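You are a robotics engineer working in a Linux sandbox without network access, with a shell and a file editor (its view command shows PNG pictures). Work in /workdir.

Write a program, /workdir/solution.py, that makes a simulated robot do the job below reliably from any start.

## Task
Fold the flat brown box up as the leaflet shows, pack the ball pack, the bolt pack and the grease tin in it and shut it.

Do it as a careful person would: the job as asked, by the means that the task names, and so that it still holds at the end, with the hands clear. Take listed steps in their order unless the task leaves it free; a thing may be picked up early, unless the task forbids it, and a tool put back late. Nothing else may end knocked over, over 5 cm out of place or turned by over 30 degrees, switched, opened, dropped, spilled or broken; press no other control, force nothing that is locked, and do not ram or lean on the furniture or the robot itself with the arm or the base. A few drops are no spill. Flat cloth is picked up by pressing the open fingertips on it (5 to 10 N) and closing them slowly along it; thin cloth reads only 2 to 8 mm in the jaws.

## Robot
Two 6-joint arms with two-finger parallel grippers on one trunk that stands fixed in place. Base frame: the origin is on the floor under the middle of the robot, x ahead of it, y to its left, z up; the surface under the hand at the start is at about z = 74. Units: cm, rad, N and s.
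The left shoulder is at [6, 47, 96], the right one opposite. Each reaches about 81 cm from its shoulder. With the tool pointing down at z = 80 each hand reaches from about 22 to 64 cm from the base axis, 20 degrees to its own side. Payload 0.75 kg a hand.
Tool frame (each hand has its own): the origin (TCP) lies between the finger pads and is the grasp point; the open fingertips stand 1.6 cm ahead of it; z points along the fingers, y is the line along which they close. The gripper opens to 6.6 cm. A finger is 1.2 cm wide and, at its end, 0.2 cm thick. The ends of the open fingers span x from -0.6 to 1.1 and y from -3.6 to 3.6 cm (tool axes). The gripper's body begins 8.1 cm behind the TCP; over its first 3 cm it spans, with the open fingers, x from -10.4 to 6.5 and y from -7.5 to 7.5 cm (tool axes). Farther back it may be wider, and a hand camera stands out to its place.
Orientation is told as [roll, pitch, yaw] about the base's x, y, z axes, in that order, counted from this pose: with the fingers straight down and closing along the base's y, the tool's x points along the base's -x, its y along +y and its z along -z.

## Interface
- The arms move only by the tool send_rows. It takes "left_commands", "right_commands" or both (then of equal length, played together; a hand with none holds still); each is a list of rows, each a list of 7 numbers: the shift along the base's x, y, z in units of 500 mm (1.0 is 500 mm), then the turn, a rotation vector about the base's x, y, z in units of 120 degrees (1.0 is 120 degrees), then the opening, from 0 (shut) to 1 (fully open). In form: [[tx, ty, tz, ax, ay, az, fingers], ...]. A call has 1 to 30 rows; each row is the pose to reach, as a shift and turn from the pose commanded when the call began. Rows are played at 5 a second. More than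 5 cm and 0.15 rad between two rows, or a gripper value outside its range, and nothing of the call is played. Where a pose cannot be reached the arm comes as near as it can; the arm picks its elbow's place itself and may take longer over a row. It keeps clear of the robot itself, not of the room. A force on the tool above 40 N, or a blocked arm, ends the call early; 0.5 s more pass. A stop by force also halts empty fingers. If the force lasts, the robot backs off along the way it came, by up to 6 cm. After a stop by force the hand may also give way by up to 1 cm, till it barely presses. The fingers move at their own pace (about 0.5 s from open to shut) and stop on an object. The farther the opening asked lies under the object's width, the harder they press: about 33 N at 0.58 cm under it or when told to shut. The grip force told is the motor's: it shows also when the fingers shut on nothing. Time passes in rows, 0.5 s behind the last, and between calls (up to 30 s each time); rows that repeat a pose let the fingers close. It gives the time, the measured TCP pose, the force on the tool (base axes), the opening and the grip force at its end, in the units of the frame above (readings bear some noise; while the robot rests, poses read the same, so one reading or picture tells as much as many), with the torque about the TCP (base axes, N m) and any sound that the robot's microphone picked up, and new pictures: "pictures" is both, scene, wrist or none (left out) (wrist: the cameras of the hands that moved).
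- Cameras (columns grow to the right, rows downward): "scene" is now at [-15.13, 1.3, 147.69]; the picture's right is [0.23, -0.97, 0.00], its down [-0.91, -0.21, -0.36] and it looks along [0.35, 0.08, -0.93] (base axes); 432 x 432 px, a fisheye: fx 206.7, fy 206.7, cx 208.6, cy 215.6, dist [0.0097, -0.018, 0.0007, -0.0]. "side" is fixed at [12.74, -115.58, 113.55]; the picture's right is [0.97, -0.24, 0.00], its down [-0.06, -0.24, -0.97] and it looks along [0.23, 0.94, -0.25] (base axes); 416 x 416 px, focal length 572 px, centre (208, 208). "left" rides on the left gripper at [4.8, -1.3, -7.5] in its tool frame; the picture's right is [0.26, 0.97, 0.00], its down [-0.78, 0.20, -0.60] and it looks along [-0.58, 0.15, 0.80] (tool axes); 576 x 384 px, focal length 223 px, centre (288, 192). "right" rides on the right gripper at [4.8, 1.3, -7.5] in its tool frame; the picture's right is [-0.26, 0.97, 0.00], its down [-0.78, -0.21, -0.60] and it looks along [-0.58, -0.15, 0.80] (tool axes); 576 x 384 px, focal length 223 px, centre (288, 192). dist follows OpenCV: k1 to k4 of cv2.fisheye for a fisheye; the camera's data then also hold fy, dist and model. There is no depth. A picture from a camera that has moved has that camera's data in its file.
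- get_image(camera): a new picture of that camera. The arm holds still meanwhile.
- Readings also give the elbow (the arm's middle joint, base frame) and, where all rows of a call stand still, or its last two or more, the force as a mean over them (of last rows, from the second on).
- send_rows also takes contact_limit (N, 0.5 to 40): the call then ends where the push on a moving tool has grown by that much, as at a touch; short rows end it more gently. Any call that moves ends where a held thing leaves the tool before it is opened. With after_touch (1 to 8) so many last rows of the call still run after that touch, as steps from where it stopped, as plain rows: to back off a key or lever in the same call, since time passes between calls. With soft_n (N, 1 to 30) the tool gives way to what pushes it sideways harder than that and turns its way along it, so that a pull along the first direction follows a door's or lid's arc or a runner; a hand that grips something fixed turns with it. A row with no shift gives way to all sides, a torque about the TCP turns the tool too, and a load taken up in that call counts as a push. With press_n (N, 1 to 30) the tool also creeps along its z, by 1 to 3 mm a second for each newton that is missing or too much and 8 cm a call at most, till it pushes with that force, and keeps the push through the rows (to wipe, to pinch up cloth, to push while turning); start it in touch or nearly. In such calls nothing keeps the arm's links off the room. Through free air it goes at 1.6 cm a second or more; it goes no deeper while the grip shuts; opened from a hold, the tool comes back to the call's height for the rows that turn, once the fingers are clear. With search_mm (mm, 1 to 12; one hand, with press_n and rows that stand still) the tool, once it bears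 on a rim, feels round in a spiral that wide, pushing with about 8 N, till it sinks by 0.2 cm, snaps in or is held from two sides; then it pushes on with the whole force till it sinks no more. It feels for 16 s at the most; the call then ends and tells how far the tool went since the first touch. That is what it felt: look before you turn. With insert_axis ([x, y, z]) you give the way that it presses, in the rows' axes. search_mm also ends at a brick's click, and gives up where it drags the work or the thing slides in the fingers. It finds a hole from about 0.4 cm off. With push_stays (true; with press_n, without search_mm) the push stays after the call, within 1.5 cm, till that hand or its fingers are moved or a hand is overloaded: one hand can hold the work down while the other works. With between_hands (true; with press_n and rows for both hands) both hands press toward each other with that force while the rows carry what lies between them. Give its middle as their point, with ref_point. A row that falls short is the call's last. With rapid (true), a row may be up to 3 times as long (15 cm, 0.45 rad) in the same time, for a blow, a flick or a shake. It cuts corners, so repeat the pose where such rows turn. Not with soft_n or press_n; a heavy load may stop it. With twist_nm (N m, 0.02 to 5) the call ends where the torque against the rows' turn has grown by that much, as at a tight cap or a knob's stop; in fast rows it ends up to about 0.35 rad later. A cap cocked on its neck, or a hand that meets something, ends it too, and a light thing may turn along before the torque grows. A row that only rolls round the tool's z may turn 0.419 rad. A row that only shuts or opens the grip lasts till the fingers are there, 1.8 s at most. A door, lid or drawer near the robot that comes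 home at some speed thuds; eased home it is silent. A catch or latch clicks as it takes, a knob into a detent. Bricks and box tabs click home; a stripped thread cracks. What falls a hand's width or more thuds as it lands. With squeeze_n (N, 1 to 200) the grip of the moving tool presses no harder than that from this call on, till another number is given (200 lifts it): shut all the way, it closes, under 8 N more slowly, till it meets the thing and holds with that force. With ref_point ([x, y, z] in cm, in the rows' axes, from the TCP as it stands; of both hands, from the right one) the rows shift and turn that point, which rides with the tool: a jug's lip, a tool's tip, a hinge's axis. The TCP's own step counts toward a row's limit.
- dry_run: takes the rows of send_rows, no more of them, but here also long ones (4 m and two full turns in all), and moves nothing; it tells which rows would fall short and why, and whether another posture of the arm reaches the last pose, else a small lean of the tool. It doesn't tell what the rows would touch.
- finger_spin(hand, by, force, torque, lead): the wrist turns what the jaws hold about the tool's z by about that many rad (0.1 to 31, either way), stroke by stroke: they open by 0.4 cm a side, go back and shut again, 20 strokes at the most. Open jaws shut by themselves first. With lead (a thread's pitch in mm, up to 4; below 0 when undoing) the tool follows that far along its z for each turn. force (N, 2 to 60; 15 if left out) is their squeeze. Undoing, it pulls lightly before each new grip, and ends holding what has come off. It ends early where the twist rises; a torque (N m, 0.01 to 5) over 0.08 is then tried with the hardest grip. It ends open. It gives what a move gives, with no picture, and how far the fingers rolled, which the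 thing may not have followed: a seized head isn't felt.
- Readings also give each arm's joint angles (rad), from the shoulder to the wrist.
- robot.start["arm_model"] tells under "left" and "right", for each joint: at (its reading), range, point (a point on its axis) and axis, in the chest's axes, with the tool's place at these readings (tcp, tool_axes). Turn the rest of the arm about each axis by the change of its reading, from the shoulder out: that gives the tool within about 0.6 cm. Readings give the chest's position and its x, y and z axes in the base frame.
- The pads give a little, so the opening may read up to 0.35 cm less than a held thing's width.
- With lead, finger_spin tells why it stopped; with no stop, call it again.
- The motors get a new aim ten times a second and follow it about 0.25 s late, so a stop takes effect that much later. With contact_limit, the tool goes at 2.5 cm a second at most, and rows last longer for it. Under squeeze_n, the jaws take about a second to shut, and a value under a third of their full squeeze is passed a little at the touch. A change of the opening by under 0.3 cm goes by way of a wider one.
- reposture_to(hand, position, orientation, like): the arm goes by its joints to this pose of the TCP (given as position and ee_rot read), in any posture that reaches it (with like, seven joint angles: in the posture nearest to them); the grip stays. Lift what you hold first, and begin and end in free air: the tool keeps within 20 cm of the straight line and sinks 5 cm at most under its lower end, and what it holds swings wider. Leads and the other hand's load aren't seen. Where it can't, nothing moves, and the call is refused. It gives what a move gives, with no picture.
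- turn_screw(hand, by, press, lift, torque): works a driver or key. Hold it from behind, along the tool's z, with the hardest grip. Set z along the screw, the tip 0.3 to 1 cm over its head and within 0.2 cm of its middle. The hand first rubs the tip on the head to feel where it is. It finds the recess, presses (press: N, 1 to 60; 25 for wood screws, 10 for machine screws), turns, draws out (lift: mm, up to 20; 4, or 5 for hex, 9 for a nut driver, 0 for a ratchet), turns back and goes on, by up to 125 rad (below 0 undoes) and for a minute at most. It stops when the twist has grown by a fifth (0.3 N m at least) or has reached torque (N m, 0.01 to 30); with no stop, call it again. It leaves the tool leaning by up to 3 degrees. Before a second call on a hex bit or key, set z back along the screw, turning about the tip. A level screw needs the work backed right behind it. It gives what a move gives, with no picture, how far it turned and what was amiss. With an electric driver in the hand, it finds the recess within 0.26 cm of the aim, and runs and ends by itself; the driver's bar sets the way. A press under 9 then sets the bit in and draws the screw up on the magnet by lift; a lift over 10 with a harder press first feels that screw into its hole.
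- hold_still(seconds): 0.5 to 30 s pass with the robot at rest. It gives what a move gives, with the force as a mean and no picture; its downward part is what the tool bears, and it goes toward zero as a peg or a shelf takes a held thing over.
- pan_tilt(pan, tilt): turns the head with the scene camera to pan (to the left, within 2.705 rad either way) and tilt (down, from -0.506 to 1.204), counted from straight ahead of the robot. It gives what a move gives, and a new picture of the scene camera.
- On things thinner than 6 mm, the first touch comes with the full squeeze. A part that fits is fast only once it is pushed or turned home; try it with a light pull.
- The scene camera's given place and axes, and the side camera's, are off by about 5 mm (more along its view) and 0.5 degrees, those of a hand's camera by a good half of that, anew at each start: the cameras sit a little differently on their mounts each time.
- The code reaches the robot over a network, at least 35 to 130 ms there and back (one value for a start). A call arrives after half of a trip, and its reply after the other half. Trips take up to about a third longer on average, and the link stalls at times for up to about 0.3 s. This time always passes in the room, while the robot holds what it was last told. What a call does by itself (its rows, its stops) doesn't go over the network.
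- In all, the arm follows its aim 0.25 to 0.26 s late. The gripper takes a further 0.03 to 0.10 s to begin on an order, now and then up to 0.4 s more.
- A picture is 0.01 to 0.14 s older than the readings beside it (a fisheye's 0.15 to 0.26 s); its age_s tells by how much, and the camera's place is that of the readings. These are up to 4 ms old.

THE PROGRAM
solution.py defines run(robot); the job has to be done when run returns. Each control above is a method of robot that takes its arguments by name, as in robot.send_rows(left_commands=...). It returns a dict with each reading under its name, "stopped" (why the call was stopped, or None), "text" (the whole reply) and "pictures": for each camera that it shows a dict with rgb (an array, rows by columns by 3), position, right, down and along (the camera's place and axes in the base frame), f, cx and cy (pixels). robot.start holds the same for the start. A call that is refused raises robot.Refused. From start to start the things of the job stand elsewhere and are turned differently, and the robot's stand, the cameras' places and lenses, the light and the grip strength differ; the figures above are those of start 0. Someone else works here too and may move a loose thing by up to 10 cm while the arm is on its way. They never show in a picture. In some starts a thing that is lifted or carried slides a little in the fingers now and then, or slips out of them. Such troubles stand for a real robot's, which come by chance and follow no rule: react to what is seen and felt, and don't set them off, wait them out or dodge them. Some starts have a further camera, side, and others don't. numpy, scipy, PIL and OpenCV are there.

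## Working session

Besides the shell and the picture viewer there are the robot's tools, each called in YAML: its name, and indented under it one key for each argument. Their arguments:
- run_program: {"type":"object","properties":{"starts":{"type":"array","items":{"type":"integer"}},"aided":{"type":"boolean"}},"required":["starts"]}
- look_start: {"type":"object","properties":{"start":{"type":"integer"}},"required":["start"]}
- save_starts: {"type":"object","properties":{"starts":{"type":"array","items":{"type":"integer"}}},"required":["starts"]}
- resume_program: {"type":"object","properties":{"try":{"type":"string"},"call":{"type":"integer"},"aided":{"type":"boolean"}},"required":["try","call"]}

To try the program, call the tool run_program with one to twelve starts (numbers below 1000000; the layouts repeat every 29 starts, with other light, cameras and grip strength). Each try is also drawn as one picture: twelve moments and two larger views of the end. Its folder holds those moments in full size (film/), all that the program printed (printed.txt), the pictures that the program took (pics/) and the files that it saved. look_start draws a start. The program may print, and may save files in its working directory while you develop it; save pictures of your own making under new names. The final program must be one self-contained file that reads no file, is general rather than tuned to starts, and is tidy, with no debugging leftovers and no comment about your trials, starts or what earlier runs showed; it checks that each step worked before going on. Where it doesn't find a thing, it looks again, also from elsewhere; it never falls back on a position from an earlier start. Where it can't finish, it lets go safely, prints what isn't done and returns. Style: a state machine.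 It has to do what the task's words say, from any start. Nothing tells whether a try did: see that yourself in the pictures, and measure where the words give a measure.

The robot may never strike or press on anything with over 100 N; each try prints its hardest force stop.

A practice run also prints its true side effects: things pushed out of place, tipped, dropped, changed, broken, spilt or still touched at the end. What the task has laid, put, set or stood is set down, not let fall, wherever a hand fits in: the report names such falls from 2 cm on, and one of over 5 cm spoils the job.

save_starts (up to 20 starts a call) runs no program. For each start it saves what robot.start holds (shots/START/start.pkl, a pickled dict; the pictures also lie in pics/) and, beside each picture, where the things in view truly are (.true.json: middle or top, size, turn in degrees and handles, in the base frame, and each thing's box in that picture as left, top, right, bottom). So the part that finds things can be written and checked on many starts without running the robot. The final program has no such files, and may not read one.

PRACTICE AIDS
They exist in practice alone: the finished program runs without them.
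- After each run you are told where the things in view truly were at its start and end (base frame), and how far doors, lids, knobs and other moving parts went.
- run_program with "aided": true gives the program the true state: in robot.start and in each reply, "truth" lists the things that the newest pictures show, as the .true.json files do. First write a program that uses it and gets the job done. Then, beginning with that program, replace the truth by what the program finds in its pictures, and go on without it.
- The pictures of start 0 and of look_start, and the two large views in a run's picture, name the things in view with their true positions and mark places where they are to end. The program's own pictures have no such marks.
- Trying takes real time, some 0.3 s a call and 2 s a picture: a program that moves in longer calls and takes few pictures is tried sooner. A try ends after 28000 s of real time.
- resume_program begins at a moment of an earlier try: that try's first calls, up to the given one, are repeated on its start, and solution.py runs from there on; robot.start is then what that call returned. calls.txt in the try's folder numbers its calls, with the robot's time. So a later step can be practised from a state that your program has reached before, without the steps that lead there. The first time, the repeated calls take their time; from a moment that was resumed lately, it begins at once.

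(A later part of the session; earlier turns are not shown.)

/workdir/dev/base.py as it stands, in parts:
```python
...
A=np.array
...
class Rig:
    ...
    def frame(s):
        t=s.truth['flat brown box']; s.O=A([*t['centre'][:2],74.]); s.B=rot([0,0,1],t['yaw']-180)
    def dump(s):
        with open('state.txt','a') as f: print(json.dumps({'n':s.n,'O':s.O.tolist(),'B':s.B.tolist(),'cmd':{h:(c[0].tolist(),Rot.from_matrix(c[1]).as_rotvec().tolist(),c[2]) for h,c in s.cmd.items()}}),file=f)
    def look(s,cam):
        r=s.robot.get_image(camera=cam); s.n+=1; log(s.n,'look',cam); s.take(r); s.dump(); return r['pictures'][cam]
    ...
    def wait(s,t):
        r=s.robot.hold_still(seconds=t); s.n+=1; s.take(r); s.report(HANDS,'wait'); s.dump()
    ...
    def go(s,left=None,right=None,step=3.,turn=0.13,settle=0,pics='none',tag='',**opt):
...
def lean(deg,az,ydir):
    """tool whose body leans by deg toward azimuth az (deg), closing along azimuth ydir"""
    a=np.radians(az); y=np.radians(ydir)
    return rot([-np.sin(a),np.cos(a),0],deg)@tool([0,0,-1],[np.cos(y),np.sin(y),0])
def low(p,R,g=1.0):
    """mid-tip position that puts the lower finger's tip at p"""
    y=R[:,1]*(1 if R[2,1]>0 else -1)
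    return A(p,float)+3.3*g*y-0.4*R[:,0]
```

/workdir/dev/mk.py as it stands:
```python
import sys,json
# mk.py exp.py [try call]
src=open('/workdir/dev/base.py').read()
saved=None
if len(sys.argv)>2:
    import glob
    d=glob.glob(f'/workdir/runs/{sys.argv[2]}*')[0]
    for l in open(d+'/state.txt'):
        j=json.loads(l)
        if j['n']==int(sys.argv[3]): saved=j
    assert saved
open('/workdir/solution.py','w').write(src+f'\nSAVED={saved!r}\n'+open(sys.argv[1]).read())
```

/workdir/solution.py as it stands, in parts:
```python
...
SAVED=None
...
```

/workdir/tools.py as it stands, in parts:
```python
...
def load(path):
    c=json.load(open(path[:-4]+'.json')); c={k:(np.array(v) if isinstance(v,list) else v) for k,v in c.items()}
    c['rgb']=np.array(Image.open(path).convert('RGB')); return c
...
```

View /workdir/v/o.png

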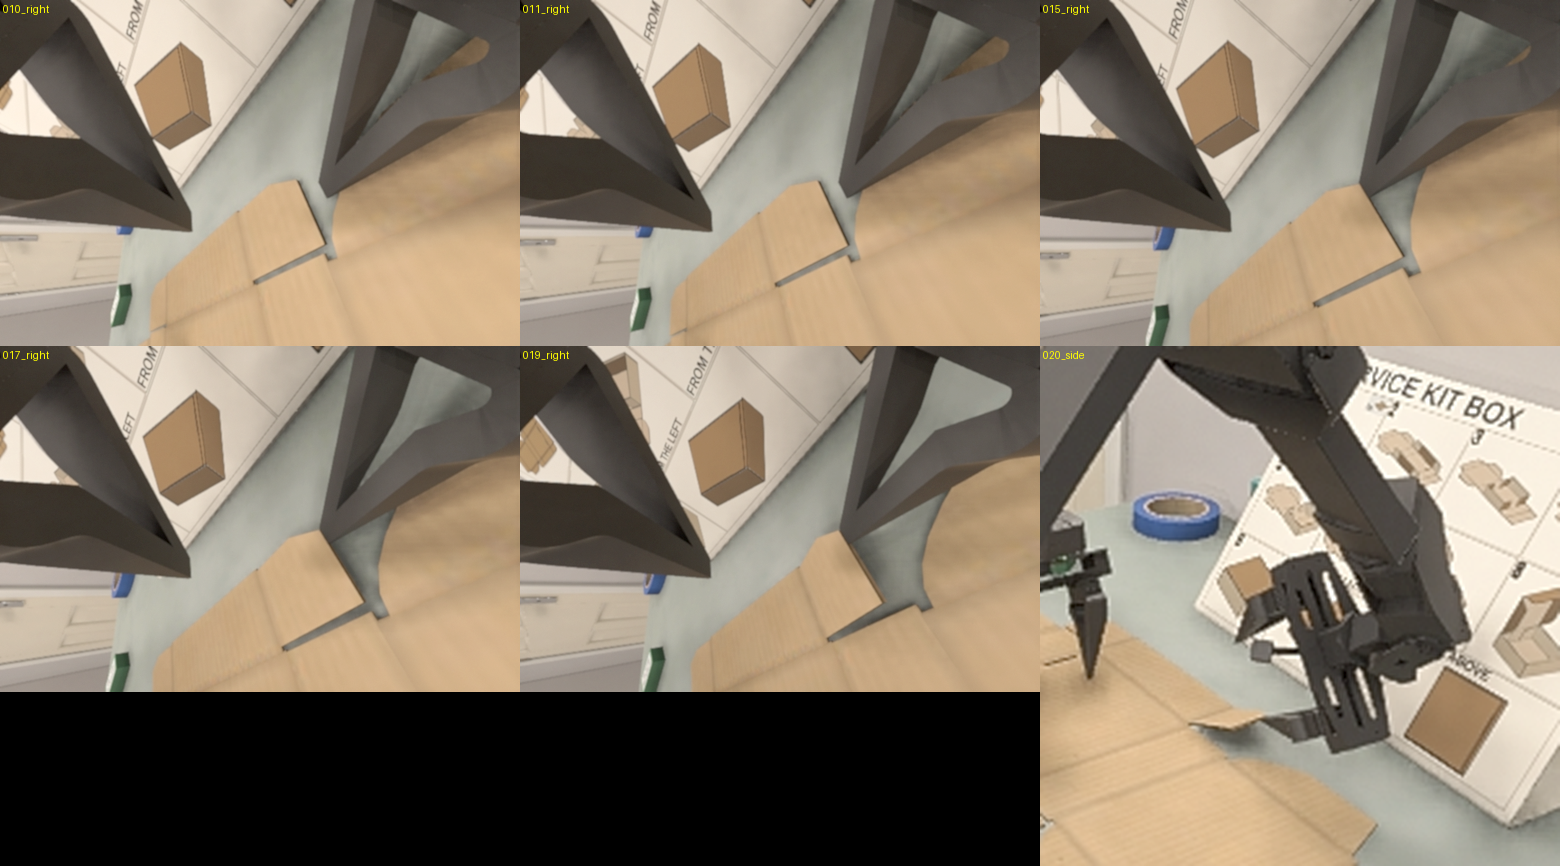

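```bash
cd /workdir; cat > dev/e4.py <<'E'
def run(robot):
    g=Rig(robot,SAVED); g.look('scene'); g.frame()
    W=g.W
    Rr=lean(52,-90,90)
    def P(a,r,x=11.2): 
        t=np.radians(a); return W(low([x,-7.8-r*np.cos(t),0.15+r*np.sin(t)],Rr),Rr)
    g.go(right=P(45,3),step=0.7,settle=1,pics='wrist')
    g.go(right=W(low([11.5,-15,2.0],Rr)),step=1,settle=1,pics='wrist')
    for a,r in [(65,3.2),(90,3.2),(110,3.5),(130,3.8),(150,4)]:
        g.go(right=[P(b,r) for b in range(40,a+1,5)],step=1,settle=2,pics='wrist')
        g.go(right=[P(b,r) for b in range(a,50,-15)]+[W(low([11.5,-14,2.0],Rr))],step=1.5,settle=1,pics='wrist')
    g.wait(20); g.look('right')
E
python3 dev/mk.py dev/e4.py 005 17
```

```text
(no output)
```

resume_program:
  try: "runs/005_start10"
  call: 17
  aided: true

```text
start 10: the program ran to its end; ended at 80 s after 15 calls; force stops 0; side effects: kit box is still touched; picture: runs/006_start10/film.png
truly, at the start (base frame, cm): flat brown box middle [37.2, -9.1, 74.1], turned -178.0 degrees; ball pack middle [41.8, 13.8, 75.0], turned -167.0 degrees; flat brown box inside top [37.2, -9.2, 74.3], turned -178.0 degrees; bolt pack middle [51.6, 19.8, 75.0], turned 133.0 degrees; grease tin middle [34.9, 24.9, 75.0], turned 126.0 degrees; flat brown box right side middle [25.9, -9.4, 74.1], turned to -0.0 degrees (shut 90.0, open 0.0); flat brown box right front ear middle [25.7, 1.4, 74.1], turned to -0.0 degrees (shut 90.0, open 0.0); flat brown box front wall middle [36.9, 1.7, 74.1], turned to -0.0 degrees (shut 90.0, open 0.0); flat brown box wall top middle [36.9, 4.7, 74.1], turned to -0.0 degrees (shut 90.0, open 0.0); flat brown box inner wall middle [36.8, 7.7, 74.1], turned to -0.0 degrees (shut 90.0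, open 0.0); flat brown box right back ear middle [26.2, -20.1, 74.1], turned to 0.0 degrees (shut 90.0, open 0.0); flat brown box back wall middle [37.5, -19.9, 74.1], turned to -0.0 degrees (shut 90.0, open 0.0); flat brown box left side middle [48.6, -8.8, 74.1], turned to -0.0 degrees (shut 90.0, open 0.0); flat brown box left front ear middle [48.2, 2.0, 74.1], turned to -0.0 degrees (shut 90.0, open 0.0); masking tape middle [72.0, 24.0, 75.2], turned -90.0 degrees; flat brown box left back ear middle [48.8, -19.5, 74.1], turned to 0.0 degrees (shut 90.0, open 0.0)
truly, at the end (base frame, cm): flat brown box middle [37.8, -9.6, 74.1], turned -176.0 degrees; ball pack middle [41.8, 13.8, 75.0], turned -167.0 degrees; flat brown box inside top [37.8, -9.8, 74.3], turned -176.0 degrees; bolt pack middle [51.6, 19.8, 75.0], turned 133.0 degrees; grease tin middle [34.9, 24.9, 75.0], turned 126.0 degrees; flat brown box left back ear middle [49.7, -19.6, 74.6], turned to 7.4 degrees (shut 90.0, open 0.0); flat brown box front wall middle [37.1, 1.2, 74.2], turned to 0.0 degrees (shut 90.0, open 0.0); flat brown box left lid wing middle [49.4, -30.4, 74.2], turned to -0.0 degrees (shut 90.0, open 0.0); flat brown box left side middle [49.1, -8.9, 74.2], turned to 1.2 degrees (shut 90.0, open 0.0); flat brown box wall top middle [36.9, 4.2, 74.2], turned to -0.0 degrees (shut 90.0, open 0.0); flat brown box back wall middle [38.5, -20.4, 74.1], turned to 0.0 degrees (shut 90.0, open 0.0); flat brown box right side middle [26.5, -10.3, 74.2], turned to 0.1 degrees (shut 90.0, open 0.0); flat brown box left front ear middle [48.4, 1.8, 74.2], turned to 0.0 degrees (shut 90.0, open 0.0); flat brown box inner wall middle [36.7, 7.1, 74.2], turned to -0.0 degrees (shut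 90.0, open 0.0); flat brown box lid middle [39.1, -30.7, 74.2], turned to -0.0 degrees (shut 90.0, open 0.0); flat brown box right front ear middle [25.8, 0.4, 74.2], turned to 0.0 degrees (shut 90.0, open 0.0)
truly, parts that move: flat brown box right side turns from 90 (shut) to 0 (open) degrees: -0 at the start, -0 to 0.1 on the way, 0.1 at the end; flat brown box right front ear turns from 90 (shut) to 0 (open) degrees: -0 at the start, -0 to -0 on the way, 0 at the end; flat brown box front wall turns from 90 (shut) to 0 (open) degrees: -0 at the start, -0 to -0 on the way, 0 at the end; flat brown box wall top turns from 90 (shut) to 0 (open) degrees: -0 at the start, -0 to -0 on the way, -0 at the end; flat brown box inner wall turns from 90 (shut) to 0 (open) degrees: -0 at the start, -0 to -0 on the way, -0 at the end; flat brown box right back ear turns from 90 (shut) to 0 (open) degrees: 0 at the start, 0 to 0 on the way, 0 at the end; flat brown box back wall turns from 90 (shut) to 0 (open) degrees: -0 at the start, -0 to -0 on the way, 0 at the end; flat brown box left side turns from 90 (shut) to 0 (open) degrees: -0 at the start, -0 to 1.2 on the way, 1.2 at the end
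```

```bash
cd /workdir; d=$(ls -d runs/* | tail -1); echo $d; cat $d/log.txt; ls $d/pics | grep png | tr '\n' ' '; tail -3 $d/calls.txt
```

```text
runs/006_start10
   T box[37.7, -9.5, 74.1] yaw-177.0 tilt0 Lbe=25
18 look scene
   T box[37.7, -9.5, 74.1] yaw-177.0 tilt0 Lbe=25
19 t=22.4  | r tip[13.42 -11.40 5.42] d[1.82 -3.51 0.55] e[0.1 -0.6 -4.6] F[2 -10 4] w6.61
   T box[37.7, -9.5, 74.1] yaw-176.0 tilt0 Lbe=23
20 t=24.3  | r tip[11.66 -12.85 5.01] d[-0.24 0.12 0.41] e[0.7 0.3 -0.4] F[2 0 1] w6.61
   T box[37.7, -9.5, 74.1] yaw-176.0 tilt0 Lbe=7 Ls=1
21 t=27.3  | r tip[10.89 -7.73 5.23] d[-0.71 -0.61 -0.42] e[0.4 1.3 -0.6] F[-2 -2 -1] w6.61
   T box[37.7, -9.5, 74.1] yaw-176.0 tilt0 Lbe=7 Ls=1
22 t=29.1  | r tip[11.63 -11.85 5.07] d[-0.27 0.12 0.47] e[0.9 0.3 -0.5] F[2 1 2] w6.61
   T box[37.7, -9.5, 74.1] yaw-176.0 tilt0 Lbe=7 Ls=1
23 t=32.8  | r tip[10.95 -6.41 5.57] d[-0.65 -0.64 -0.38] e[0.4 1.2 -0.6] F[-3 -2 -1] w6.61
   T box[37.7, -9.5, 74.1] yaw-176.0 tilt0 Lbe=7 Ls=1
24 t=35.0  | r tip[11.63 -11.91 5.01] d[-0.27 0.06 0.41] e[0.9 0.3 -0.6] F[2 1 0] w6.61
   T box[37.7, -9.5, 74.1] yaw-176.0 tilt0 Lbe=7 Ls=1
25 t=39.5  | r tip[10.98 -5.19 5.92] d[-0.62 -0.61 -0.11] e[0.4 0.9 -0.6] F[-4 -2 1] w6.61
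   T box[37.7, -9.5, 74.1] yaw-176.0 tilt0 Lbe=7 Ls=1
26 t=41.9  | r tip[11.67 -11.88 5.04] d[-0.23 0.09 0.44] e[0.9 0.3 -0.6] F[2 1 2] w6.61
   T box[37.7, -9.5, 74.1] yaw-176.0 tilt0 Lbe=7 Ls=1
27 t=47.3  | r tip[11.04 -3.92 5.80] d[-0.56 -0.60 0.14] e[0.5 0.6 -0.5] F[-5 -2 2] w6.61
   T box[37.7, -9.6, 74.1] yaw-176.0 tilt0 Ls=1 Lbe=7
28 t=49.9  | r tip[11.73 -11.91 5.11] d[-0.17 0.06 0.51] e[0.9 0.3 -0.6] F[2 -0 1] w6.61
   T box[37.7, -9.6, 74.1] yaw-176.0 tilt0 Lbe=7 Ls=1
29 t=56.0  | r tip[11.13 -2.88 4.88] d[-0.47 -0.57 0.13] e[0.5 1.0 -0.9] F[-4 -2 2] w6.61
   T box[37.8, -9.6, 74.1] yaw-176.0 tilt0 Ls=1 Lbe=7
30 t=59.0  | r tip[11.62 -11.79 5.22] d[-0.28 0.18 0.62] e[0.9 0.1 -0.5] F[1 1 2] w6.61
   T box[37.8, -9.6, 74.1] yaw-176.0 tilt0 Lbe=7 Ls=1
31 t=79.5 wait | l tip[1.93 2.04 1.83] d[0.37 -0.35 1.83] e[-2.1 0.4 0.3] F[-1 3 15] w6.60 | r tip[11.42 -11.95 4.90] d[-0.48 0.02 0.30] e[0.9 0.6 -0.5] F[-1 -1 1] w6.61
32 look right
   T box[37.8, -9.6, 74.1] yaw-176.0 tilt0 Lbe=7 Ls=1
021_side.png 022_scene.png 023_right.png 024_right.png 025_right.png 027_right.png 028_right.png 030_right.png 031_right.png 033_right.png 034_right.png 036_right.png 037_right.png 039_right.png 042_right.png 30 59.0 s send_rows
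31 79.5 s hold_still
32 79.6 s get_image
```

```bash
cd /workdir; cat > dev/e4.py <<'E'
def run(robot):
    g=Rig(robot,SAVED)
    W=g.W
    Rr=lean(52,-90,90)
    def P(a,r,x=11.6): 
        t=np.radians(a); return W(low([x,-7.8-r*np.cos(t),0.5+r*np.sin(t)],Rr),Rr)
    g.go(right=[W(low([11.8,-14.5,0.35],Rr))],step=1,settle=1)
    g.go(right=[W(low([11.8,-11,0.5],Rr))],step=1,settle=1,pics='wrist')
    for a,r in [(60,3.5),(90,3.5),(115,3.5),(140,3.5),(170,3.5)]:
        g.go(right=[P(b,r) for b in range(30,a+1,10)]+[P(a,r)],step=1,settle=1,pics='wrist')
        g.go(right=[P(b,r) for b in range(a,10,-20)]+[P(10,r)],step=1.5,settle=1,pics='wrist')
    g.wait(20); g.look('right')
E
python3 dev/mk.py dev/e4.py 006 20
```

```text
(no output)
```

resume_program:
  try: "runs/006_start10"
  call: 3
  aided: true

```text
start 10: the program ran to its end; ended at 56 s after 14 calls; force stops 0; side effects: kit box is still touched; picture: runs/007_start10/film.png
truly, at the start (base frame, cm): flat brown box middle [37.2, -9.1, 74.1], turned -178.0 degrees; ball pack middle [41.8, 13.8, 75.0], turned -167.0 degrees; flat brown box inside top [37.2, -9.2, 74.3], turned -178.0 degrees; bolt pack middle [51.6, 19.8, 75.0], turned 133.0 degrees; grease tin middle [34.9, 24.9, 75.0], turned 126.0 degrees; flat brown box right side middle [25.9, -9.4, 74.1], turned to -0.0 degrees (shut 90.0, open 0.0); flat brown box right front ear middle [25.7, 1.4, 74.1], turned to -0.0 degrees (shut 90.0, open 0.0); flat brown box front wall middle [36.9, 1.7, 74.1], turned to -0.0 degrees (shut 90.0, open 0.0); flat brown box wall top middle [36.9, 4.7, 74.1], turned to -0.0 degrees (shut 90.0, open 0.0); flat brown box inner wall middle [36.8, 7.7, 74.1], turned to -0.0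 degrees (shut 90.0, open 0.0); flat brown box right back ear middle [26.2, -20.1, 74.1], turned to 0.0 degrees (shut 90.0, open 0.0); flat brown box back wall middle [37.5, -19.9, 74.1], turned to -0.0 degrees (shut 90.0, open 0.0); flat brown box left side middle [48.6, -8.8, 74.1], turned to -0.0 degrees (shut 90.0, open 0.0); flat brown box left front ear middle [48.2, 2.0, 74.1], turned to -0.0 degrees (shut 90.0, open 0.0); masking tape middle [72.0, 24.0, 75.2], turned -90.0 degrees; flat brown box left back ear middle [48.8, -19.5, 74.1], turned to 0.0 degrees (shut 90.0, open 0.0)
truly, at the end (base frame, cm): flat brown box middle [37.6, -9.7, 74.1], turned -178.0 degrees; ball pack middle [41.8, 13.8, 75.0], turned -167.0 degrees; flat brown box inside top [37.6, -9.9, 74.3], turned -178.0 degrees; bolt pack middle [51.6, 19.8, 75.0], turned 133.0 degrees; grease tin middle [34.9, 24.9, 75.0], turned 126.0 degrees; flat brown box left back ear middle [49.2, -20.1, 74.2], turned to 0.2 degrees (shut 90.0, open 0.0); flat brown box front wall middle [37.2, 1.1, 74.1], turned to 0.0 degrees (shut 90.0, open 0.0); flat brown box left side middle [48.9, -9.4, 74.2], turned to 0.1 degrees (shut 90.0, open 0.0); flat brown box wall top middle [37.1, 4.1, 74.2], turned to -0.0 degrees (shut 90.0, open 0.0); flat brown box left lid wing middle [48.5, -30.8, 74.2], turned to 0.0 degrees (shut 90.0, open 0.0); flat brown box back wall middle [37.9, -20.5, 74.1], turned to 0.0 degrees (shut 90.0, open 0.0); flat brown box left front ear middle [48.5, 1.4, 74.2], turned to 0.0 degrees (shut 90.0, open 0.0); flat brown box right side middle [26.2, -10.0, 74.2], turned to 0.1 degrees (shut 90.0, open 0.0); flat brown box inner wall middle [37.1, 7.1, 74.2], turned to -0.0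 degrees (shut 90.0, open 0.0); flat brown box right front ear middle [25.9, 0.7, 74.2], turned to 0.0 degrees (shut 90.0, open 0.0); flat brown box lid middle [38.2, -30.8, 74.2], turned to -0.0 degrees (shut 90.0, open 0.0)
truly, parts that move: flat brown box right side turns from 90 (shut) to 0 (open) degrees: -0 at the start, -0 to 0.1 on the way, 0.1 at the end; flat brown box right front ear turns from 90 (shut) to 0 (open) degrees: -0 at the start, -0 to -0 on the way, 0 at the end; flat brown box front wall turns from 90 (shut) to 0 (open) degrees: -0 at the start, -0 to -0 on the way, 0 at the end; flat brown box wall top turns from 90 (shut) to 0 (open) degrees: -0 at the start, -0 to -0 on the way, -0 at the end; flat brown box inner wall turns from 90 (shut) to 0 (open) degrees: -0 at the start, -0 to -0 on the way, -0 at the end; flat brown box right back ear turns from 90 (shut) to 0 (open) degrees: 0 at the start, 0 to 0 on the way, 0 at the end; flat brown box back wall turns from 90 (shut) to 0 (open) degrees: -0 at the start, -0 to -0 on the way, 0 at the end; flat brown box left side turns from 90 (shut) to 0 (open) degrees: -0 at the start, -0 to 0.1 on the way, 0.1 at the end
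```

```bash
cd /workdir; head -22 runs/006*/calls.txt | tail -7; d=$(ls -d runs/* | tail -1); echo $d; cat $d/log.txt; ls $d/pics | grep png | tr '\n' ' '; tail -3 $d/calls.txt
```

```text
16 20.9 s send_rows
17 20.9 s get_image
18 21.0 s get_image
19 22.4 s send_rows
20 24.3 s send_rows
21 27.3 s send_rows
22 29.1 s send_rows
runs/007_start10
21 t=8.3  | r tip[11.88 -13.65 3.68] d[-0.32 -1.18 0.73] e[0.8 1.3 -1.8] F[-5 -1 3] w6.61
22 t=9.9  | r tip[11.86 -10.20 3.81] d[-0.34 -1.23 0.71] e[0.7 0.9 -1.4] F[-6 -2 3] w6.61
   T box[37.5, -9.6, 74.1] yaw-178.0 tilt0
23 t=11.9  | r tip[11.51 -8.76 5.73] d[-0.49 -1.24 -0.41] e[0.5 2.0 -1.6] F[3 -0 -3] w6.61
   T box[37.5, -9.6, 74.1] yaw-178.0 tilt0
24 t=13.4  | r tip[11.86 -9.77 4.82] d[-0.14 -0.55 1.12] e[0.9 0.3 -1.1] F[1 0 2] w6.61
   T box[37.5, -9.6, 74.1] yaw-178.0 tilt0
25 t=16.0  | r tip[11.33 -7.12 6.03] d[-0.67 -1.35 -0.57] e[0.2 2.2 -1.5] F[-0 -1 -3] w6.61
   T box[37.5, -9.6, 74.1] yaw-178.0 tilt0
26 t=17.8  | r tip[11.83 -9.91 4.73] d[-0.17 -0.69 1.03] e[0.8 0.4 -1.2] F[1 1 2] w6.61
   T box[37.5, -9.6, 74.1] yaw-178.0 tilt0
27 t=20.7  | r tip[11.62 -5.57 6.54] d[-0.38 -1.28 0.27] e[0.4 1.2 -1.5] F[-4 -2 1] w6.61
   T box[37.5, -9.6, 74.1] yaw-178.0 tilt0
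28 t=22.9  | r tip[11.83 -9.79 4.74] d[-0.17 -0.57 1.04] e[0.9 0.4 -1.2] F[-0 1 2] w6.61
   T box[37.5, -9.6, 74.1] yaw-178.0 tilt0
29 t=26.5  | r tip[11.71 -4.36 5.94] d[-0.29 -1.27 0.59] e[0.5 1.0 -1.6] F[-5 -3 3] w6.61
   T box[37.5, -9.6, 74.1] yaw-178.0 tilt0
30 t=28.8  | r tip[11.81 -9.85 4.71] d[-0.19 -0.63 1.00] e[0.8 0.5 -1.1] F[0 1 3] w6.61
   T box[37.5, -9.6, 74.1] yaw-178.0 tilt0
31 t=33.0  | r tip[11.69 -3.65 4.37] d[-0.31 -1.33 0.66] e[0.5 1.1 -1.8] F[-5 -2 1] w6.61
   T box[37.5, -9.7, 74.1] yaw-178.0 tilt0
32 t=35.6  | r tip[11.84 -9.76 4.83] d[-0.16 -0.54 1.13] e[0.9 0.3 -1.2] F[1 0 2] w6.61
   T box[37.5, -9.7, 74.1] yaw-178.0 tilt0
33 t=56.1 wait | l tip[1.80 2.03 1.83] d[0.24 -0.36 1.83] e[-2.1 0.5 0.1] F[-2 4 15] w6.60 | r tip[11.72 -9.90 4.53] d[-0.28 -0.69 0.83] e[0.8 0.7 -1.4] F[-1 -0 1] w6.61
34 look right
   T box[37.6, -9.7, 74.1] yaw-178.0 tilt0
006_right.png 007_right.png 009_right.png 010_right.png 011_right.png 013_right.png 014_right.png 016_right.png 017_right.png 019_right.png 020_right.png 024_right.png 15 35.6 s send_rows
16 56.1 s hold_still
17 56.2 s get_image
```

resume_program:
  try: "runs/006_start10"
  call: 20
  aided: true

```text
start 10: the program ran to its end; ended at 73 s after 14 calls; force stops 0; side effects: kit box is still touched; picture: runs/008_start10/film.png
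truly, at the start (base frame, cm): flat brown box middle [37.2, -9.1, 74.1], turned -178.0 degrees; ball pack middle [41.8, 13.8, 75.0], turned -167.0 degrees; flat brown box inside top [37.2, -9.2, 74.3], turned -178.0 degrees; bolt pack middle [51.6, 19.8, 75.0], turned 133.0 degrees; grease tin middle [34.9, 24.9, 75.0], turned 126.0 degrees; flat brown box right side middle [25.9, -9.4, 74.1], turned to -0.0 degrees (shut 90.0, open 0.0); flat brown box right front ear middle [25.7, 1.4, 74.1], turned to -0.0 degrees (shut 90.0, open 0.0); flat brown box front wall middle [36.9, 1.7, 74.1], turned to -0.0 degrees (shut 90.0, open 0.0); flat brown box wall top middle [36.9, 4.7, 74.1], turned to -0.0 degrees (shut 90.0, open 0.0); flat brown box inner wall middle [36.8, 7.7, 74.1], turned to -0.0 degrees (shut 90.0, open 0.0); flat brown box right back ear middle [26.2, -20.1, 74.1], turned to 0.0 degrees (shut 90.0, open 0.0); flat brown box back wall middle [37.5, -19.9, 74.1], turned to -0.0 degrees (shut 90.0, open 0.0); flat brown box left side middle [48.6, -8.8, 74.1], turned to -0.0 degrees (shut 90.0, open 0.0); flat brown box left front ear middle [48.2, 2.0, 74.1], turned to -0.0 degrees (shut 90.0, open 0.0); masking tape middle [72.0, 24.0, 75.2], turned -90.0 degrees; flat brown box left back ear middle [48.8, -19.5, 74.1], turned to 0.0 degrees (shut 90.0, open 0.0)
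truly, at the end (base frame, cm): flat brown box middle [37.8, -9.6, 74.1], turned -176.0 degrees; ball pack middle [41.8, 13.8, 75.0], turned -167.0 degrees; flat brown box inside top [37.8, -9.8, 74.3], turned -176.0 degrees; bolt pack middle [51.6, 19.8, 75.0], turned 133.0 degrees; grease tin middle [34.9, 24.9, 75.0], turned 126.0 degrees; flat brown box left back ear middle [49.6, -16.7, 77.1], turned to 89.2 degrees (shut 90.0, open 0.0); flat brown box front wall middle [37.1, 1.2, 74.2], turned to 0.0 degrees (shut 90.0, open 0.0); flat brown box left side middle [49.1, -8.9, 74.1], turned to 0.0 degrees (shut 90.0, open 0.0); flat brown box wall top middle [36.9, 4.2, 74.2], turned to -0.0 degrees (shut 90.0, open 0.0); flat brown box back wall middle [38.5, -20.4, 74.1], turned to 0.0 degrees (shut 90.0, open 0.0); flat brown box left lid wing middle [49.4, -30.3, 74.2], turned to -0.0 degrees (shut 90.0, open 0.0); flat brown box right side middle [26.5, -10.3, 74.2], turned to 0.1 degrees (shut 90.0, open 0.0); flat brown box left front ear middle [48.4, 1.9, 74.2], turned to 0.0 degrees (shut 90.0, open 0.0); flat brown box inner wall middle [36.7, 7.1, 74.2], turned to -0.0 degrees (shut 90.0, open 0.0); flat brown box right front ear middle [25.8, 0.4, 74.2], turned to 0.0 degrees (shut 90.0, open 0.0); flat brown box lid middle [39.1, -30.7, 74.2], turned to -0.0 degrees (shut 90.0, open 0.0)
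truly, parts that move: flat brown box right side turns from 90 (shut) to 0 (open) degrees: -0 at the start, -0 to 0.1 on the way, 0.1 at the end; flat brown box right front ear turns from 90 (shut) to 0 (open) degrees: -0 at the start, -0 to -0 on the way, 0 at the end; flat brown box front wall turns from 90 (shut) to 0 (open) degrees: -0 at the start, -0 to -0 on the way, 0 at the end; flat brown box wall top turns from 90 (shut) to 0 (open) degrees: -0 at the start, -0 to -0 on the way, -0 at the end; flat brown box inner wall turns from 90 (shut) to 0 (open) degrees: -0 at the start, -0 to -0 on the way, -0 at the end; flat brown box right back ear turns from 90 (shut) to 0 (open) degrees: 0 at the start, 0 to 0 on the way, 0 at the end; flat brown box back wall turns from 90 (shut) to 0 (open) degrees: -0 at the start, -0 to -0 on the way, 0 at the end; flat brown box left side turns from 90 (shut) to 0 (open) degrees: -0 at the start, -0 to 1.2 on the way, 0 at the end
```

```bash
cd /workdir; d=$(ls -d runs/* | tail -1); echo $d; cut -c1-130 $d/log.txt; ls $d/pics | grep png | tr '\n' ' '
```

```text
runs/008_start10
   T box[37.7, -9.5, 74.1] yaw-176.0 tilt0 Lbe=7 Ls=1
21 t=25.5  | r tip[11.63 -12.81 3.33] d[-0.57 -0.34 0.38] e[0.8 0.8 -0.7] F[-5 -2 5] w6.58
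22 t=27.1  | r tip[11.69 -9.59 3.26] d[-0.51 -0.63 0.16] e[0.7 0.7 -0.7] F[-5 -1 2] w6.63
   T box[37.7, -9.5, 74.1] yaw-176.0 tilt0 Lbe=16 Ls=1
23 t=29.0  | r tip[11.53 -8.46 5.12] d[-0.47 -0.94 -1.02] e[0.5 1.7 -1.2] F[3 -1 -4] w6.63
   T box[37.7, -9.5, 74.1] yaw-176.0 tilt0 Lbe=40 Ls=1
24 t=30.6  | r tip[11.63 -9.16 4.28] d[-0.37 0.06 0.58] e[0.9 0.1 -0.3] F[2 0 2] w6.63
   T box[37.7, -9.5, 74.1] yaw-176.0 tilt0 Lbe=27 Ls=1
25 t=33.2  | r tip[11.36 -6.89 5.46] d[-0.64 -1.13 -1.14] e[0.1 1.8 -1.0] F[-2 -2 -3] w6.63
   T box[37.7, -9.5, 74.1] yaw-176.0 tilt0 Lbe=70
26 t=34.9  | r tip[11.68 -9.11 4.24] d[-0.32 0.11 0.54] e[0.9 0.1 -0.3] F[1 0 2] w6.63
   T box[37.7, -9.5, 74.1] yaw-176.0 tilt0 Lbe=34
27 t=37.9  | r tip[11.51 -5.09 6.09] d[-0.49 -0.80 -0.18] e[0.4 0.9 -0.8] F[-5 -3 1] w6.63
   T box[37.7, -9.5, 74.1] yaw-176.0 tilt0 Lbe=107
28 t=40.2  | r tip[11.73 -9.11 4.30] d[-0.27 0.10 0.60] e[0.9 0.1 -0.3] F[1 -0 2] w6.63
   T box[37.7, -9.5, 74.1] yaw-176.0 tilt0 Lbe=54
29 t=43.7  | r tip[11.60 -3.77 5.51] d[-0.40 -0.69 0.16] e[0.6 0.7 -0.7] F[-5 -2 3] w6.63
   T box[37.7, -9.5, 74.1] yaw-176.0 tilt0 Lbe=134
30 t=46.1  | r tip[11.56 -9.03 4.20] d[-0.44 0.18 0.50] e[0.9 0.3 -0.2] F[0 1 2] w6.63
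   T box[37.8, -9.5, 74.1] yaw-176.0 tilt0 Lbe=69
31 t=50.3  | r tip[11.56 -2.83 3.96] d[-0.44 -0.51 0.25] e[0.7 0.8 -0.9] F[-6 -1 3] w6.57
   T box[37.8, -9.6, 74.1] yaw-176.0 tilt0 Lbe=169
32 t=52.8  | r tip[11.61 -9.05 4.33] d[-0.39 0.17 0.63] e[0.9 0.1 -0.3] F[2 1 3] w6.60
   T box[37.8, -9.6, 74.1] yaw-176.0 tilt0 Lbe=89
33 t=73.4 wait | l tip[1.93 2.05 1.83] d[0.37 -0.34 1.83] e[-2.1 0.4 0.3] F[-1 4 15] w6.60 | r tip[11.51 -9.21 4.00] d[-0.49 0.00 
34 look right
   T box[37.8, -9.6, 74.1] yaw-176.0 tilt0 Lbe=89
025_right.png 027_right.png 029_right.png 030_right.png 031_right.png 033_right.png 034_right.png 035_right.png 037_right.png 038_right.png 040_right.png 041_right.png 045_right.png 
```

```bash
cd /workdir; python3 - <<'E'
s=open('dev/base.py').read()
s=s.replace("""print(json.dumps({'n':s.n,""","""print(json.dumps({'n':s.n,'r':{k:v for k,v in s.r.items() if k.startswith(('left_','right_','clock'))},""")
open('dev/base.py','w').write(s)
E
cat > dev/e4.py <<'E'
def run(robot):
    g=Rig(robot,SAVED)
    W=g.W
    Rr=lean(52,-90,90)
    def P(a,r,x=11.6): 
        t=np.radians(a); return W(low([x,-7.8-r*np.cos(t),0.5+r*np.sin(t)],Rr),Rr)
    g.wait(20); g.look('right')
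    g.go(right=[P(b,3.5) for b in range(115,10,-20)]+[P(10,3.5)],step=1.5,settle=1,pics='wrist')
    g.go(right=[W([12,-16,5]),W([6,-25,14])],left=W([2,10,14]),settle=1)
    rng=np.random.default_rng(0)
    for k in range(14):
        pl=A([rng.uniform(-6,8),rng.uniform(12,20),rng.uniform(7,14)]); pr=A([rng.uniform(-6,8),rng.uniform(-20,-12),rng.uniform(10,15)])
        Rl=lean(rng.uniform(15,45),rng.uniform(60,150),rng.uniform(0,90)); Rr=lean(rng.uniform(5,45),rng.uniform(-150,-60),rng.uniform(90,180))
        g.go(left=W(pl,Rl),right=W(pr,Rr),step=4,turn=0.14,pics='wrist' if k<10 else 'none',settle=1)
        for j in range(2):
            g.go(left=W(pl+rng.uniform(-2,2,3)),right=W(pr+rng.uniform(-2,2,3)),step=1)
E
python3 dev/mk.py dev/e4.py 008 27
```

```text
(no output)
```

resume_program:
  try: "runs/008_start10"
  call: 27
  aided: true

```text
start 10: the program ran to its end; ended at 129 s after 46 calls; force stops 0; side effects: none; picture: runs/009_start10/film.png
truly, at the start (base frame, cm): flat brown box middle [37.2, -9.1, 74.1], turned -178.0 degrees; ball pack middle [41.8, 13.8, 75.0], turned -167.0 degrees; flat brown box inside top [37.2, -9.2, 74.3], turned -178.0 degrees; bolt pack middle [51.6, 19.8, 75.0], turned 133.0 degrees; grease tin middle [34.9, 24.9, 75.0], turned 126.0 degrees; flat brown box right side middle [25.9, -9.4, 74.1], turned to -0.0 degrees (shut 90.0, open 0.0); flat brown box right front ear middle [25.7, 1.4, 74.1], turned to -0.0 degrees (shut 90.0, open 0.0); flat brown box front wall middle [36.9, 1.7, 74.1], turned to -0.0 degrees (shut 90.0, open 0.0); flat brown box wall top middle [36.9, 4.7, 74.1], turned to -0.0 degrees (shut 90.0, open 0.0); flat brown box inner wall middle [36.8, 7.7, 74.1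], turned to -0.0 degrees (shut 90.0, open 0.0); flat brown box right back ear middle [26.2, -20.1, 74.1], turned to 0.0 degrees (shut 90.0, open 0.0); flat brown box back wall middle [37.5, -19.9, 74.1], turned to -0.0 degrees (shut 90.0, open 0.0); flat brown box left side middle [48.6, -8.8, 74.1], turned to -0.0 degrees (shut 90.0, open 0.0); flat brown box left front ear middle [48.2, 2.0, 74.1], turned to -0.0 degrees (shut 90.0, open 0.0); masking tape middle [72.0, 24.0, 75.2], turned -90.0 degrees; flat brown box left back ear middle [48.8, -19.5, 74.1], turned to 0.0 degrees (shut 90.0, open 0.0)
truly, at the end (base frame, cm): flat brown box middle [37.2, -8.5, 74.1], turned -176.0 degrees; ball pack middle [41.8, 13.8, 75.0], turned -167.0 degrees; flat brown box inside top [37.2, -8.7, 74.3], turned -176.0 degrees; bolt pack middle [51.6, 19.8, 75.0], turned 133.0 degrees; grease tin middle [34.9, 24.9, 75.0], turned 126.0 degrees; flat brown box wall top middle [36.2, 5.3, 74.2], turned to -0.0 degrees (shut 90.0, open 0.0); flat brown box left front ear middle [47.7, 3.0, 74.2], turned to 0.0 degrees (shut 90.0, open 0.0); flat brown box front wall middle [36.4, 2.3, 74.2], turned to 0.0 degrees (shut 90.0, open 0.0); flat brown box inner wall middle [36.0, 8.2, 74.2], turned to -0.0 degrees (shut 90.0, open 0.0); flat brown box right lid wing middle [28.5, -30.6, 74.2], turned to 0.0 degrees (shut 90.0, open 0.0); flat brown box lid middle [38.7, -29.6, 74.2], turned to -0.0 degrees (shut 90.0, open 0.0); flat brown box right back ear middle [26.7, -20.0, 74.2], turned to 0.0 degrees (shut 90.0, open 0.0); flat brown box back wall middle [38.0, -19.3, 74.2], turned to 0.0 degrees (shut 90.0, open 0.0); flat brown box left side middle [48.5, -7.7, 74.2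], turned to 0.3 degrees (shut 90.0, open 0.0); flat brown box lid flap middle [39.4, -39.4, 74.1], turned to 0.0 degrees (shut 90.0, open 0.0); flat brown box right front ear middle [25.2, 1.4, 74.2], turned to 0.0 degrees (shut 90.0, open 0.0)
truly, parts that move: flat brown box right side turns from 90 (shut) to 0 (open) degrees: -0 at the start, -0 to 0.1 on the way, 0.1 at the end; flat brown box right front ear turns from 90 (shut) to 0 (open) degrees: -0 at the start, -0 to -0 on the way, 0 at the end; flat brown box front wall turns from 90 (shut) to 0 (open) degrees: -0 at the start, -0 to -0 on the way, 0 at the end; flat brown box wall top turns from 90 (shut) to 0 (open) degrees: -0 at the start, -0 to -0 on the way, -0 at the end; flat brown box inner wall turns from 90 (shut) to 0 (open) degrees: -0 at the start, -0 to -0 on the way, -0 at the end; flat brown box right back ear turns from 90 (shut) to 0 (open) degrees: 0 at the start, 0 to 0 on the way, 0 at the end; flat brown box back wall turns from 90 (shut) to 0 (open) degrees: -0 at the start, -0 to -0 on the way, 0 at the end; flat brown box left side turns from 90 (shut) to 0 (open) degrees: -0 at the start, -0 to 1.2 on the way, 0.3 at the end
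```

```bash
cd /workdir; d=$(ls -d runs/* | tail -1); echo $d; cut -c1-130 $d/log.txt | head -8; grep '!' $d/log.txt; ls $d/pics | grep png | tr '\n' ' '
```

```text
runs/009_start10
   T box[37.7, -9.5, 74.1] yaw-176.0 tilt0 Lbe=107
28 t=58.6 wait | l tip[1.91 2.06 1.82] d[0.36 -0.33 1.82] e[-2.0 0.5 0.1] F[-1 4 14] w6.60 | r tip[11.63 -4.91 6.18] d[-0.37 -0.62
29 look right
   T box[37.8, -9.6, 74.1] yaw-176.0 tilt0 Lbe=110
30 t=60.8  | r tip[11.69 -9.10 4.25] d[-0.31 0.12 0.55] e[0.9 0.2 -0.3] F[0 -0 2] w6.61
   T box[37.8, -9.6, 74.1] yaw-176.0 tilt0 Lbe=65
31 t=63.8  | l tip[1.63 10.11 12.73] d[-0.37 0.11 -1.27] e[0.6 1.6 -0.7] F[4 -5 -2] w6.60 | r tip[5.67 -24.83 13.94] d[-0.33 0.17 
32 t=65.9  | l tip[2.95 14.65 6.71] d[0.03 0.49 -0.58] e[0.1 0.5 0.0] F[3 -2 -1] w6.60 | r tip[-5.83 -13.77 14.92] d[-0.06 -0.28 0
035_right.png 038_right.png 039_right.png 042_left.png 042_right.png 045_left.png 045_right.png 049_left.png 049_right.png 053_left.png 053_right.png 057_left.png 057_right.png 061_left.png 061_right.png 064_left.png 064_right.png 068_left.png 068_right.png 072_left.png 072_right.png 076_left.png 076_right.png 
```

```bash
cd /workdir; cat > dev/kin.py <<'E'
import numpy as np
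from scipy.spatial.transform import Rotation as Rot
def rod(a,t):
    K=np.array([[0,-a[2],a[1]],[a[2],0,-a[0]],[-a[1],a[0],0]]); return np.eye(3)+np.sin(t)*K+(1-np.cos(t))*K@K
class Kin:
    def __init__(s,h):
        s.sg=sg=1 if h=='left' else -1
        s.base=np.array([6,47.*sg,96])
        s.ax=np.array([[0,0,-sg],[0,1,0],[0,1,0],[-sg,0,0],[0,1,0],[0,0,sg]],float)
        s.pt=np.array([[0,0,0],[0,0,0],[0,0,0],[0,0,0],[0,0,0],[0,0,0]],float)
    def fk(s,q):
        # zero pose: upper arm straight up, forearm straight up, tool straight up
        sg=s.sg
        R=rod(np.array([0,0,-sg]),q[0]); p=s.base.copy(); ax=[np.array([0,0,-sg])]; pt=[p]
        ax.append(R[:,1]); pt.append(p); R=R@rod([0,1,0],q[1]); p=p+R@np.array([L1*np.sin(A1),0,L1*np.cos(A1)])
        ax.append(R[:,1]); pt.append(p); R=R@rod([0,1,0],q[2]); p=p+R@np.array([0,0,L2])
        ax.append(-sg*R[:,2]); pt.append(p); R=R@rod([0,0,-sg],q[3])
        ax.append(R[:,1]); pt.append(p); R=R@rod([0,1,0],q[4])
        ax.append(-sg*R[:,2]); pt.append(p); R=R@rod([0,0,-sg],q[5]); p=p+R[:,2]*L3
        ax=np.array(ax,float); pt=np.array(pt)
        return p,R,np.vstack([np.cross(ax,p-pt).T,ax.T])
    def ik(s,p,R,q):
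        q=np.array(q,float)
        for i in range(40):
            p0,R0,J=s.fk(q); e=np.r_[p-p0,20*Rot.from_matrix(R@R0.T).as_rotvec()]; J[3:]*=20
            if np.linalg.norm(e)<1e-3: break
            d=np.linalg.solve(J.T@J+0.3*np.eye(6),J.T@e); q+=d*min(1,0.4/np.abs(d).max())
        return q,np.linalg.norm(e)
L1,A1,L2,L3=30.594,np.arctan2(6,30),30.,20.
E
python3 - <<'E'
import sys,json; sys.path.insert(0,'dev')
from kin import *
np.set_printoptions(precision=3,suppress=True,linewidth=150)
D=np.diag([-1.,1,-1])
L=[json.loads(l) for l in open('runs/009_start10/state.txt')][4:]
for h in ('left','right'):
    K=Kin(h); E=[];Q=[];QM=[];res=[]
    for j in L:
        r=j['r']; qm=np.delete(r[h+'_joint angles'],2); p,R,J=K.fk(qm)
        Rm=Rot.from_euler('xyz',r[h+'_ee_rot']).as_matrix()@D
        res.append(np.r_[p-r[h+'_position'],Rot.from_matrix(R@Rm.T).as_rotvec()])
        qc,e=K.ik(np.array(j['cmd'][h][0]),Rot.from_rotvec(j['cmd'][h][1]).as_matrix(),qm)
        qm2,e=K.ik(np.array(r[h+'_position']),Rm,qm)
        Q.append(qc);QM.append(qm2)
    print(h,'fk res',np.mean(res,0),np.std(res,0))
    Q=np.array(Q);QM=np.array(QM); dq=np.diff(Q,axis=0); e=(QM-Q)[1:]
    for k in range(6):
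        big=np.abs(dq[:,k])>0.03
        print(k,'pos',e[big&(dq[:,k]>0),k].mean().round(4),e[big&(dq[:,k]>0),k].std().round(4),'neg',e[big&(dq[:,k]<0),k].mean().round(4),e[big&(dq[:,k]<0),k].std().round(4), 'n',big.sum())
    np.save(f'v/id_{h}.npy',np.array([Q,QM]))
    if h=='right':
        for i in range(0,15): print(dq[i],e[i])
E
```

```text
left fk res [ 0.025 -0.036 -0.051  0.001  0.    -0.001] [0.027 0.032 0.041 0.001 0.001 0.001]
0 pos -0.0121 0.0026 neg -0.0009 0.0046 n 18
1 pos -0.0104 0.0032 neg 0.0127 0.0061 n 34
2 pos 0.0071 0.0052 neg 0.0243 0.0066 n 32
3 pos 0.0279 0.0357 neg 0.0197 0.0313 n 26
4 pos -0.0042 0.0117 neg -0.0036 0.0118 n 29
5 pos -0.0238 0.0317 neg -0.0279 0.0344 n 28
right fk res [ 0.036  0.029 -0.029 -0.    -0.     0.001] [0.032 0.028 0.037 0.001 0.001 0.001]
0 pos -0.0175 0.0017 neg -0.0043 0.003 n 23
1 pos -0.0115 0.0076 neg 0.003 0.0108 n 23
2 pos -0.0101 0.0111 neg 0.0034 0.0093 n 28
3 pos -0.0137 0.0144 neg 0.0076 0.015 n 24
4 pos 0.0364 0.0136 neg 0.0362 0.0141 n 25
5 pos -0.0082 0.0155 neg 0.0106 0.0152 n 27
[ 0.055 -0.026  0.03   0.024 -0.035  0.025] [-0.017 -0.008  0.005  0.008  0.016 -0.003]
[-0.022 -0.022  0.011 -0.014  0.019 -0.002] [-0.003 -0.008  0.006  0.015  0.01  -0.001]
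[-0.047  0.233 -0.357 -0.162 -0.199 -0.442] [-0.005 -0.01   0.013  0.017  0.032 -0.008]
[ 0.011  0.001  0.028  0.019 -0.027 -0.019] [-0.016 -0.01  -0.004  0.017  0.032 -0.011]
[-0.045  0.025 -0.089 -0.041  0.073  0.023] [-0.007 -0.009  0.014  0.024  0.027 -0.02 ]
[ 0.304 -0.285  0.631  0.678 -0.642 -0.173] [-0.015 -0.015  0.005 -0.032  0.024  0.032]
[-0.033 -0.025 -0.002 -0.116  0.026  0.093] [-0.005 -0.014  0.008 -0.013  0.023  0.011]
[ 0.082 -0.059  0.026 -0.147 -0.037  0.216] [-0.018 -0.013  0.002 -0.001  0.027 -0.001]
[-0.201  0.112 -0.385 -0.627  0.589 -0.611] [-0.009 -0.007 -0.002  0.011  0.05  -0.004]
[-0.059  0.016 -0.058 -0.011  0.061 -0.031] [-0.006 -0.005 -0.004  0.011  0.048 -0.002]
[ 0.095  0.011 -0.051 -0.03  -0.004  0.12 ] [-0.019 -0.005 -0.005  0.014  0.051 -0.013]
[-0.108  0.151  0.015  0.121 -0.163 -0.484] [-0.002 -0.007 -0.017 -0.011  0.052  0.014]
[ 0.038  0.004  0.079  0.058 -0.085 -0.041] [-0.016 -0.011 -0.02  -0.021  0.06   0.022]
[ 0.011  0.003 -0.014 -0.011  0.004  0.023] [-0.017 -0.012 -0.005 -0.009  0.056  0.004]
[-0.01  -0.054 -0.052 -0.288  0.216  0.847] [-0.006  0.006  0.006  0.025  0.033 -0.025]
```

```bash
cd /workdir; python3 - <<'E'
import sys,json,pickle; sys.path.insert(0,'dev')
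from kin import *
from scipy.optimize import least_squares
np.set_printoptions(precision=4,suppress=True,linewidth=150)
s=pickle.load(open('shots/10/start.pkl','rb')); print(s['left_ee_rot'],s['right_ee_rot'],s['left_position'],s['right_position'])
for h in ('left','right'):
    K=Kin(h); Q,QM=np.load(f'v/id_{h}.npy')
    Js=[K.fk(q)[2] for q in QM]
    def model(x):
        out=[]; lag=np.zeros(6)
        for i in range(1,len(Q)):
            dq=Q[i]-Q[i-1]
            lag=np.clip(lag-dq,-np.abs(x[6:12]),np.abs(x[6:12]))
            J=Js[i]
            pred=J@(lag+x[12:18])+x[:6]
            e=J@(QM[i]-Q[i])-pred
            out.append(np.r_[e[:3],20*e[3:]])
        return np.array(out)
    for mode in (0,1,2):
        mask=np.r_[np.ones(6)*(mode!=1),np.ones(6),np.ones(6)*(mode!=0)]
        r=least_squares(lambda x:np.r_[model(x*mask).ravel(),0.01*x],np.r_[np.zeros(6),np.ones(6)*0.008,np.zeros(6)])
        print(h,mode,'cart',r.x[:6],'fric',r.x[6:12],'off',r.x[12:],'res',model(r.x*mask).std(0))
    print('raw',model(np.zeros(18)).std(0))
E
```

```text
[0.009, 0.019, -0.002] [-0.021, 0.012, 0.005] [43.1, 30.4, 102.95] [28.53, -4.16, 105.61]
left 0 cart [-0.2364  0.359  -0.4567  0.0026  0.0128 -0.0036] fric [0.0044 0.0109 0.0084 0.0004 0.0018 0.003 ] off [0. 0. 0. 0. 0. 0.] res [0.0728 0.0934 0.1778 0.086  0.1503 0.1226]
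left 1 cart [0. 0. 0. 0. 0. 0.] fric [0.0042 0.0109 0.0083 0.0003 0.0002 0.003 ] off [-0.0015  0.0016  0.0123  0.0055 -0.0015 -0.0052] res [0.066  0.0944 0.1737 0.1056 0.1526 0.1194]
left 2 cart [-0.1748  0.192   1.2654 -0.02   -0.0103 -0.0096] fric [0.0044 0.0118 0.0079 0.0007 0.0013 0.0031] off [-0.0012  0.0382 -0.0046 -0.0004 -0.0022  0.0058] res [0.0649 0.0816 0.0783 0.1002 0.1572 0.11  ]
raw [0.2477 0.2023 0.4601 0.1307 0.2076 0.1196]
right 0 cart [-0.3959 -0.1924  0.2625  0.0104  0.0264  0.0062] fric [0.0063 0.0076 0.0084 0.0024 0.002  0.0038] off [0. 0. 0. 0. 0. 0.] res [0.064  0.0532 0.1532 0.0999 0.2154 0.1312]
right 1 cart [0. 0. 0. 0. 0. 0.] fric [0.0062 0.0078 0.0076 0.0045 0.0027 0.0054] off [-0.0086 -0.0048  0.0022  0.005   0.0298 -0.0018] res [0.0869 0.1383 0.1823 0.1577 0.2163 0.1358]
right 2 cart [-0.0999 -0.2719  1.3832  0.0218 -0.0047  0.006 ] fric [0.0063 0.0091 0.009  0.0035 0.0028 0.0043] off [ 0.005   0.0302 -0.002  -0.0033  0.0014  0.0088] res [0.0643 0.0545 0.0745 0.1122 0.2042 0.129 ]
raw [0.2848 0.1944 0.3056 0.1036 0.2584 0.1678]
```

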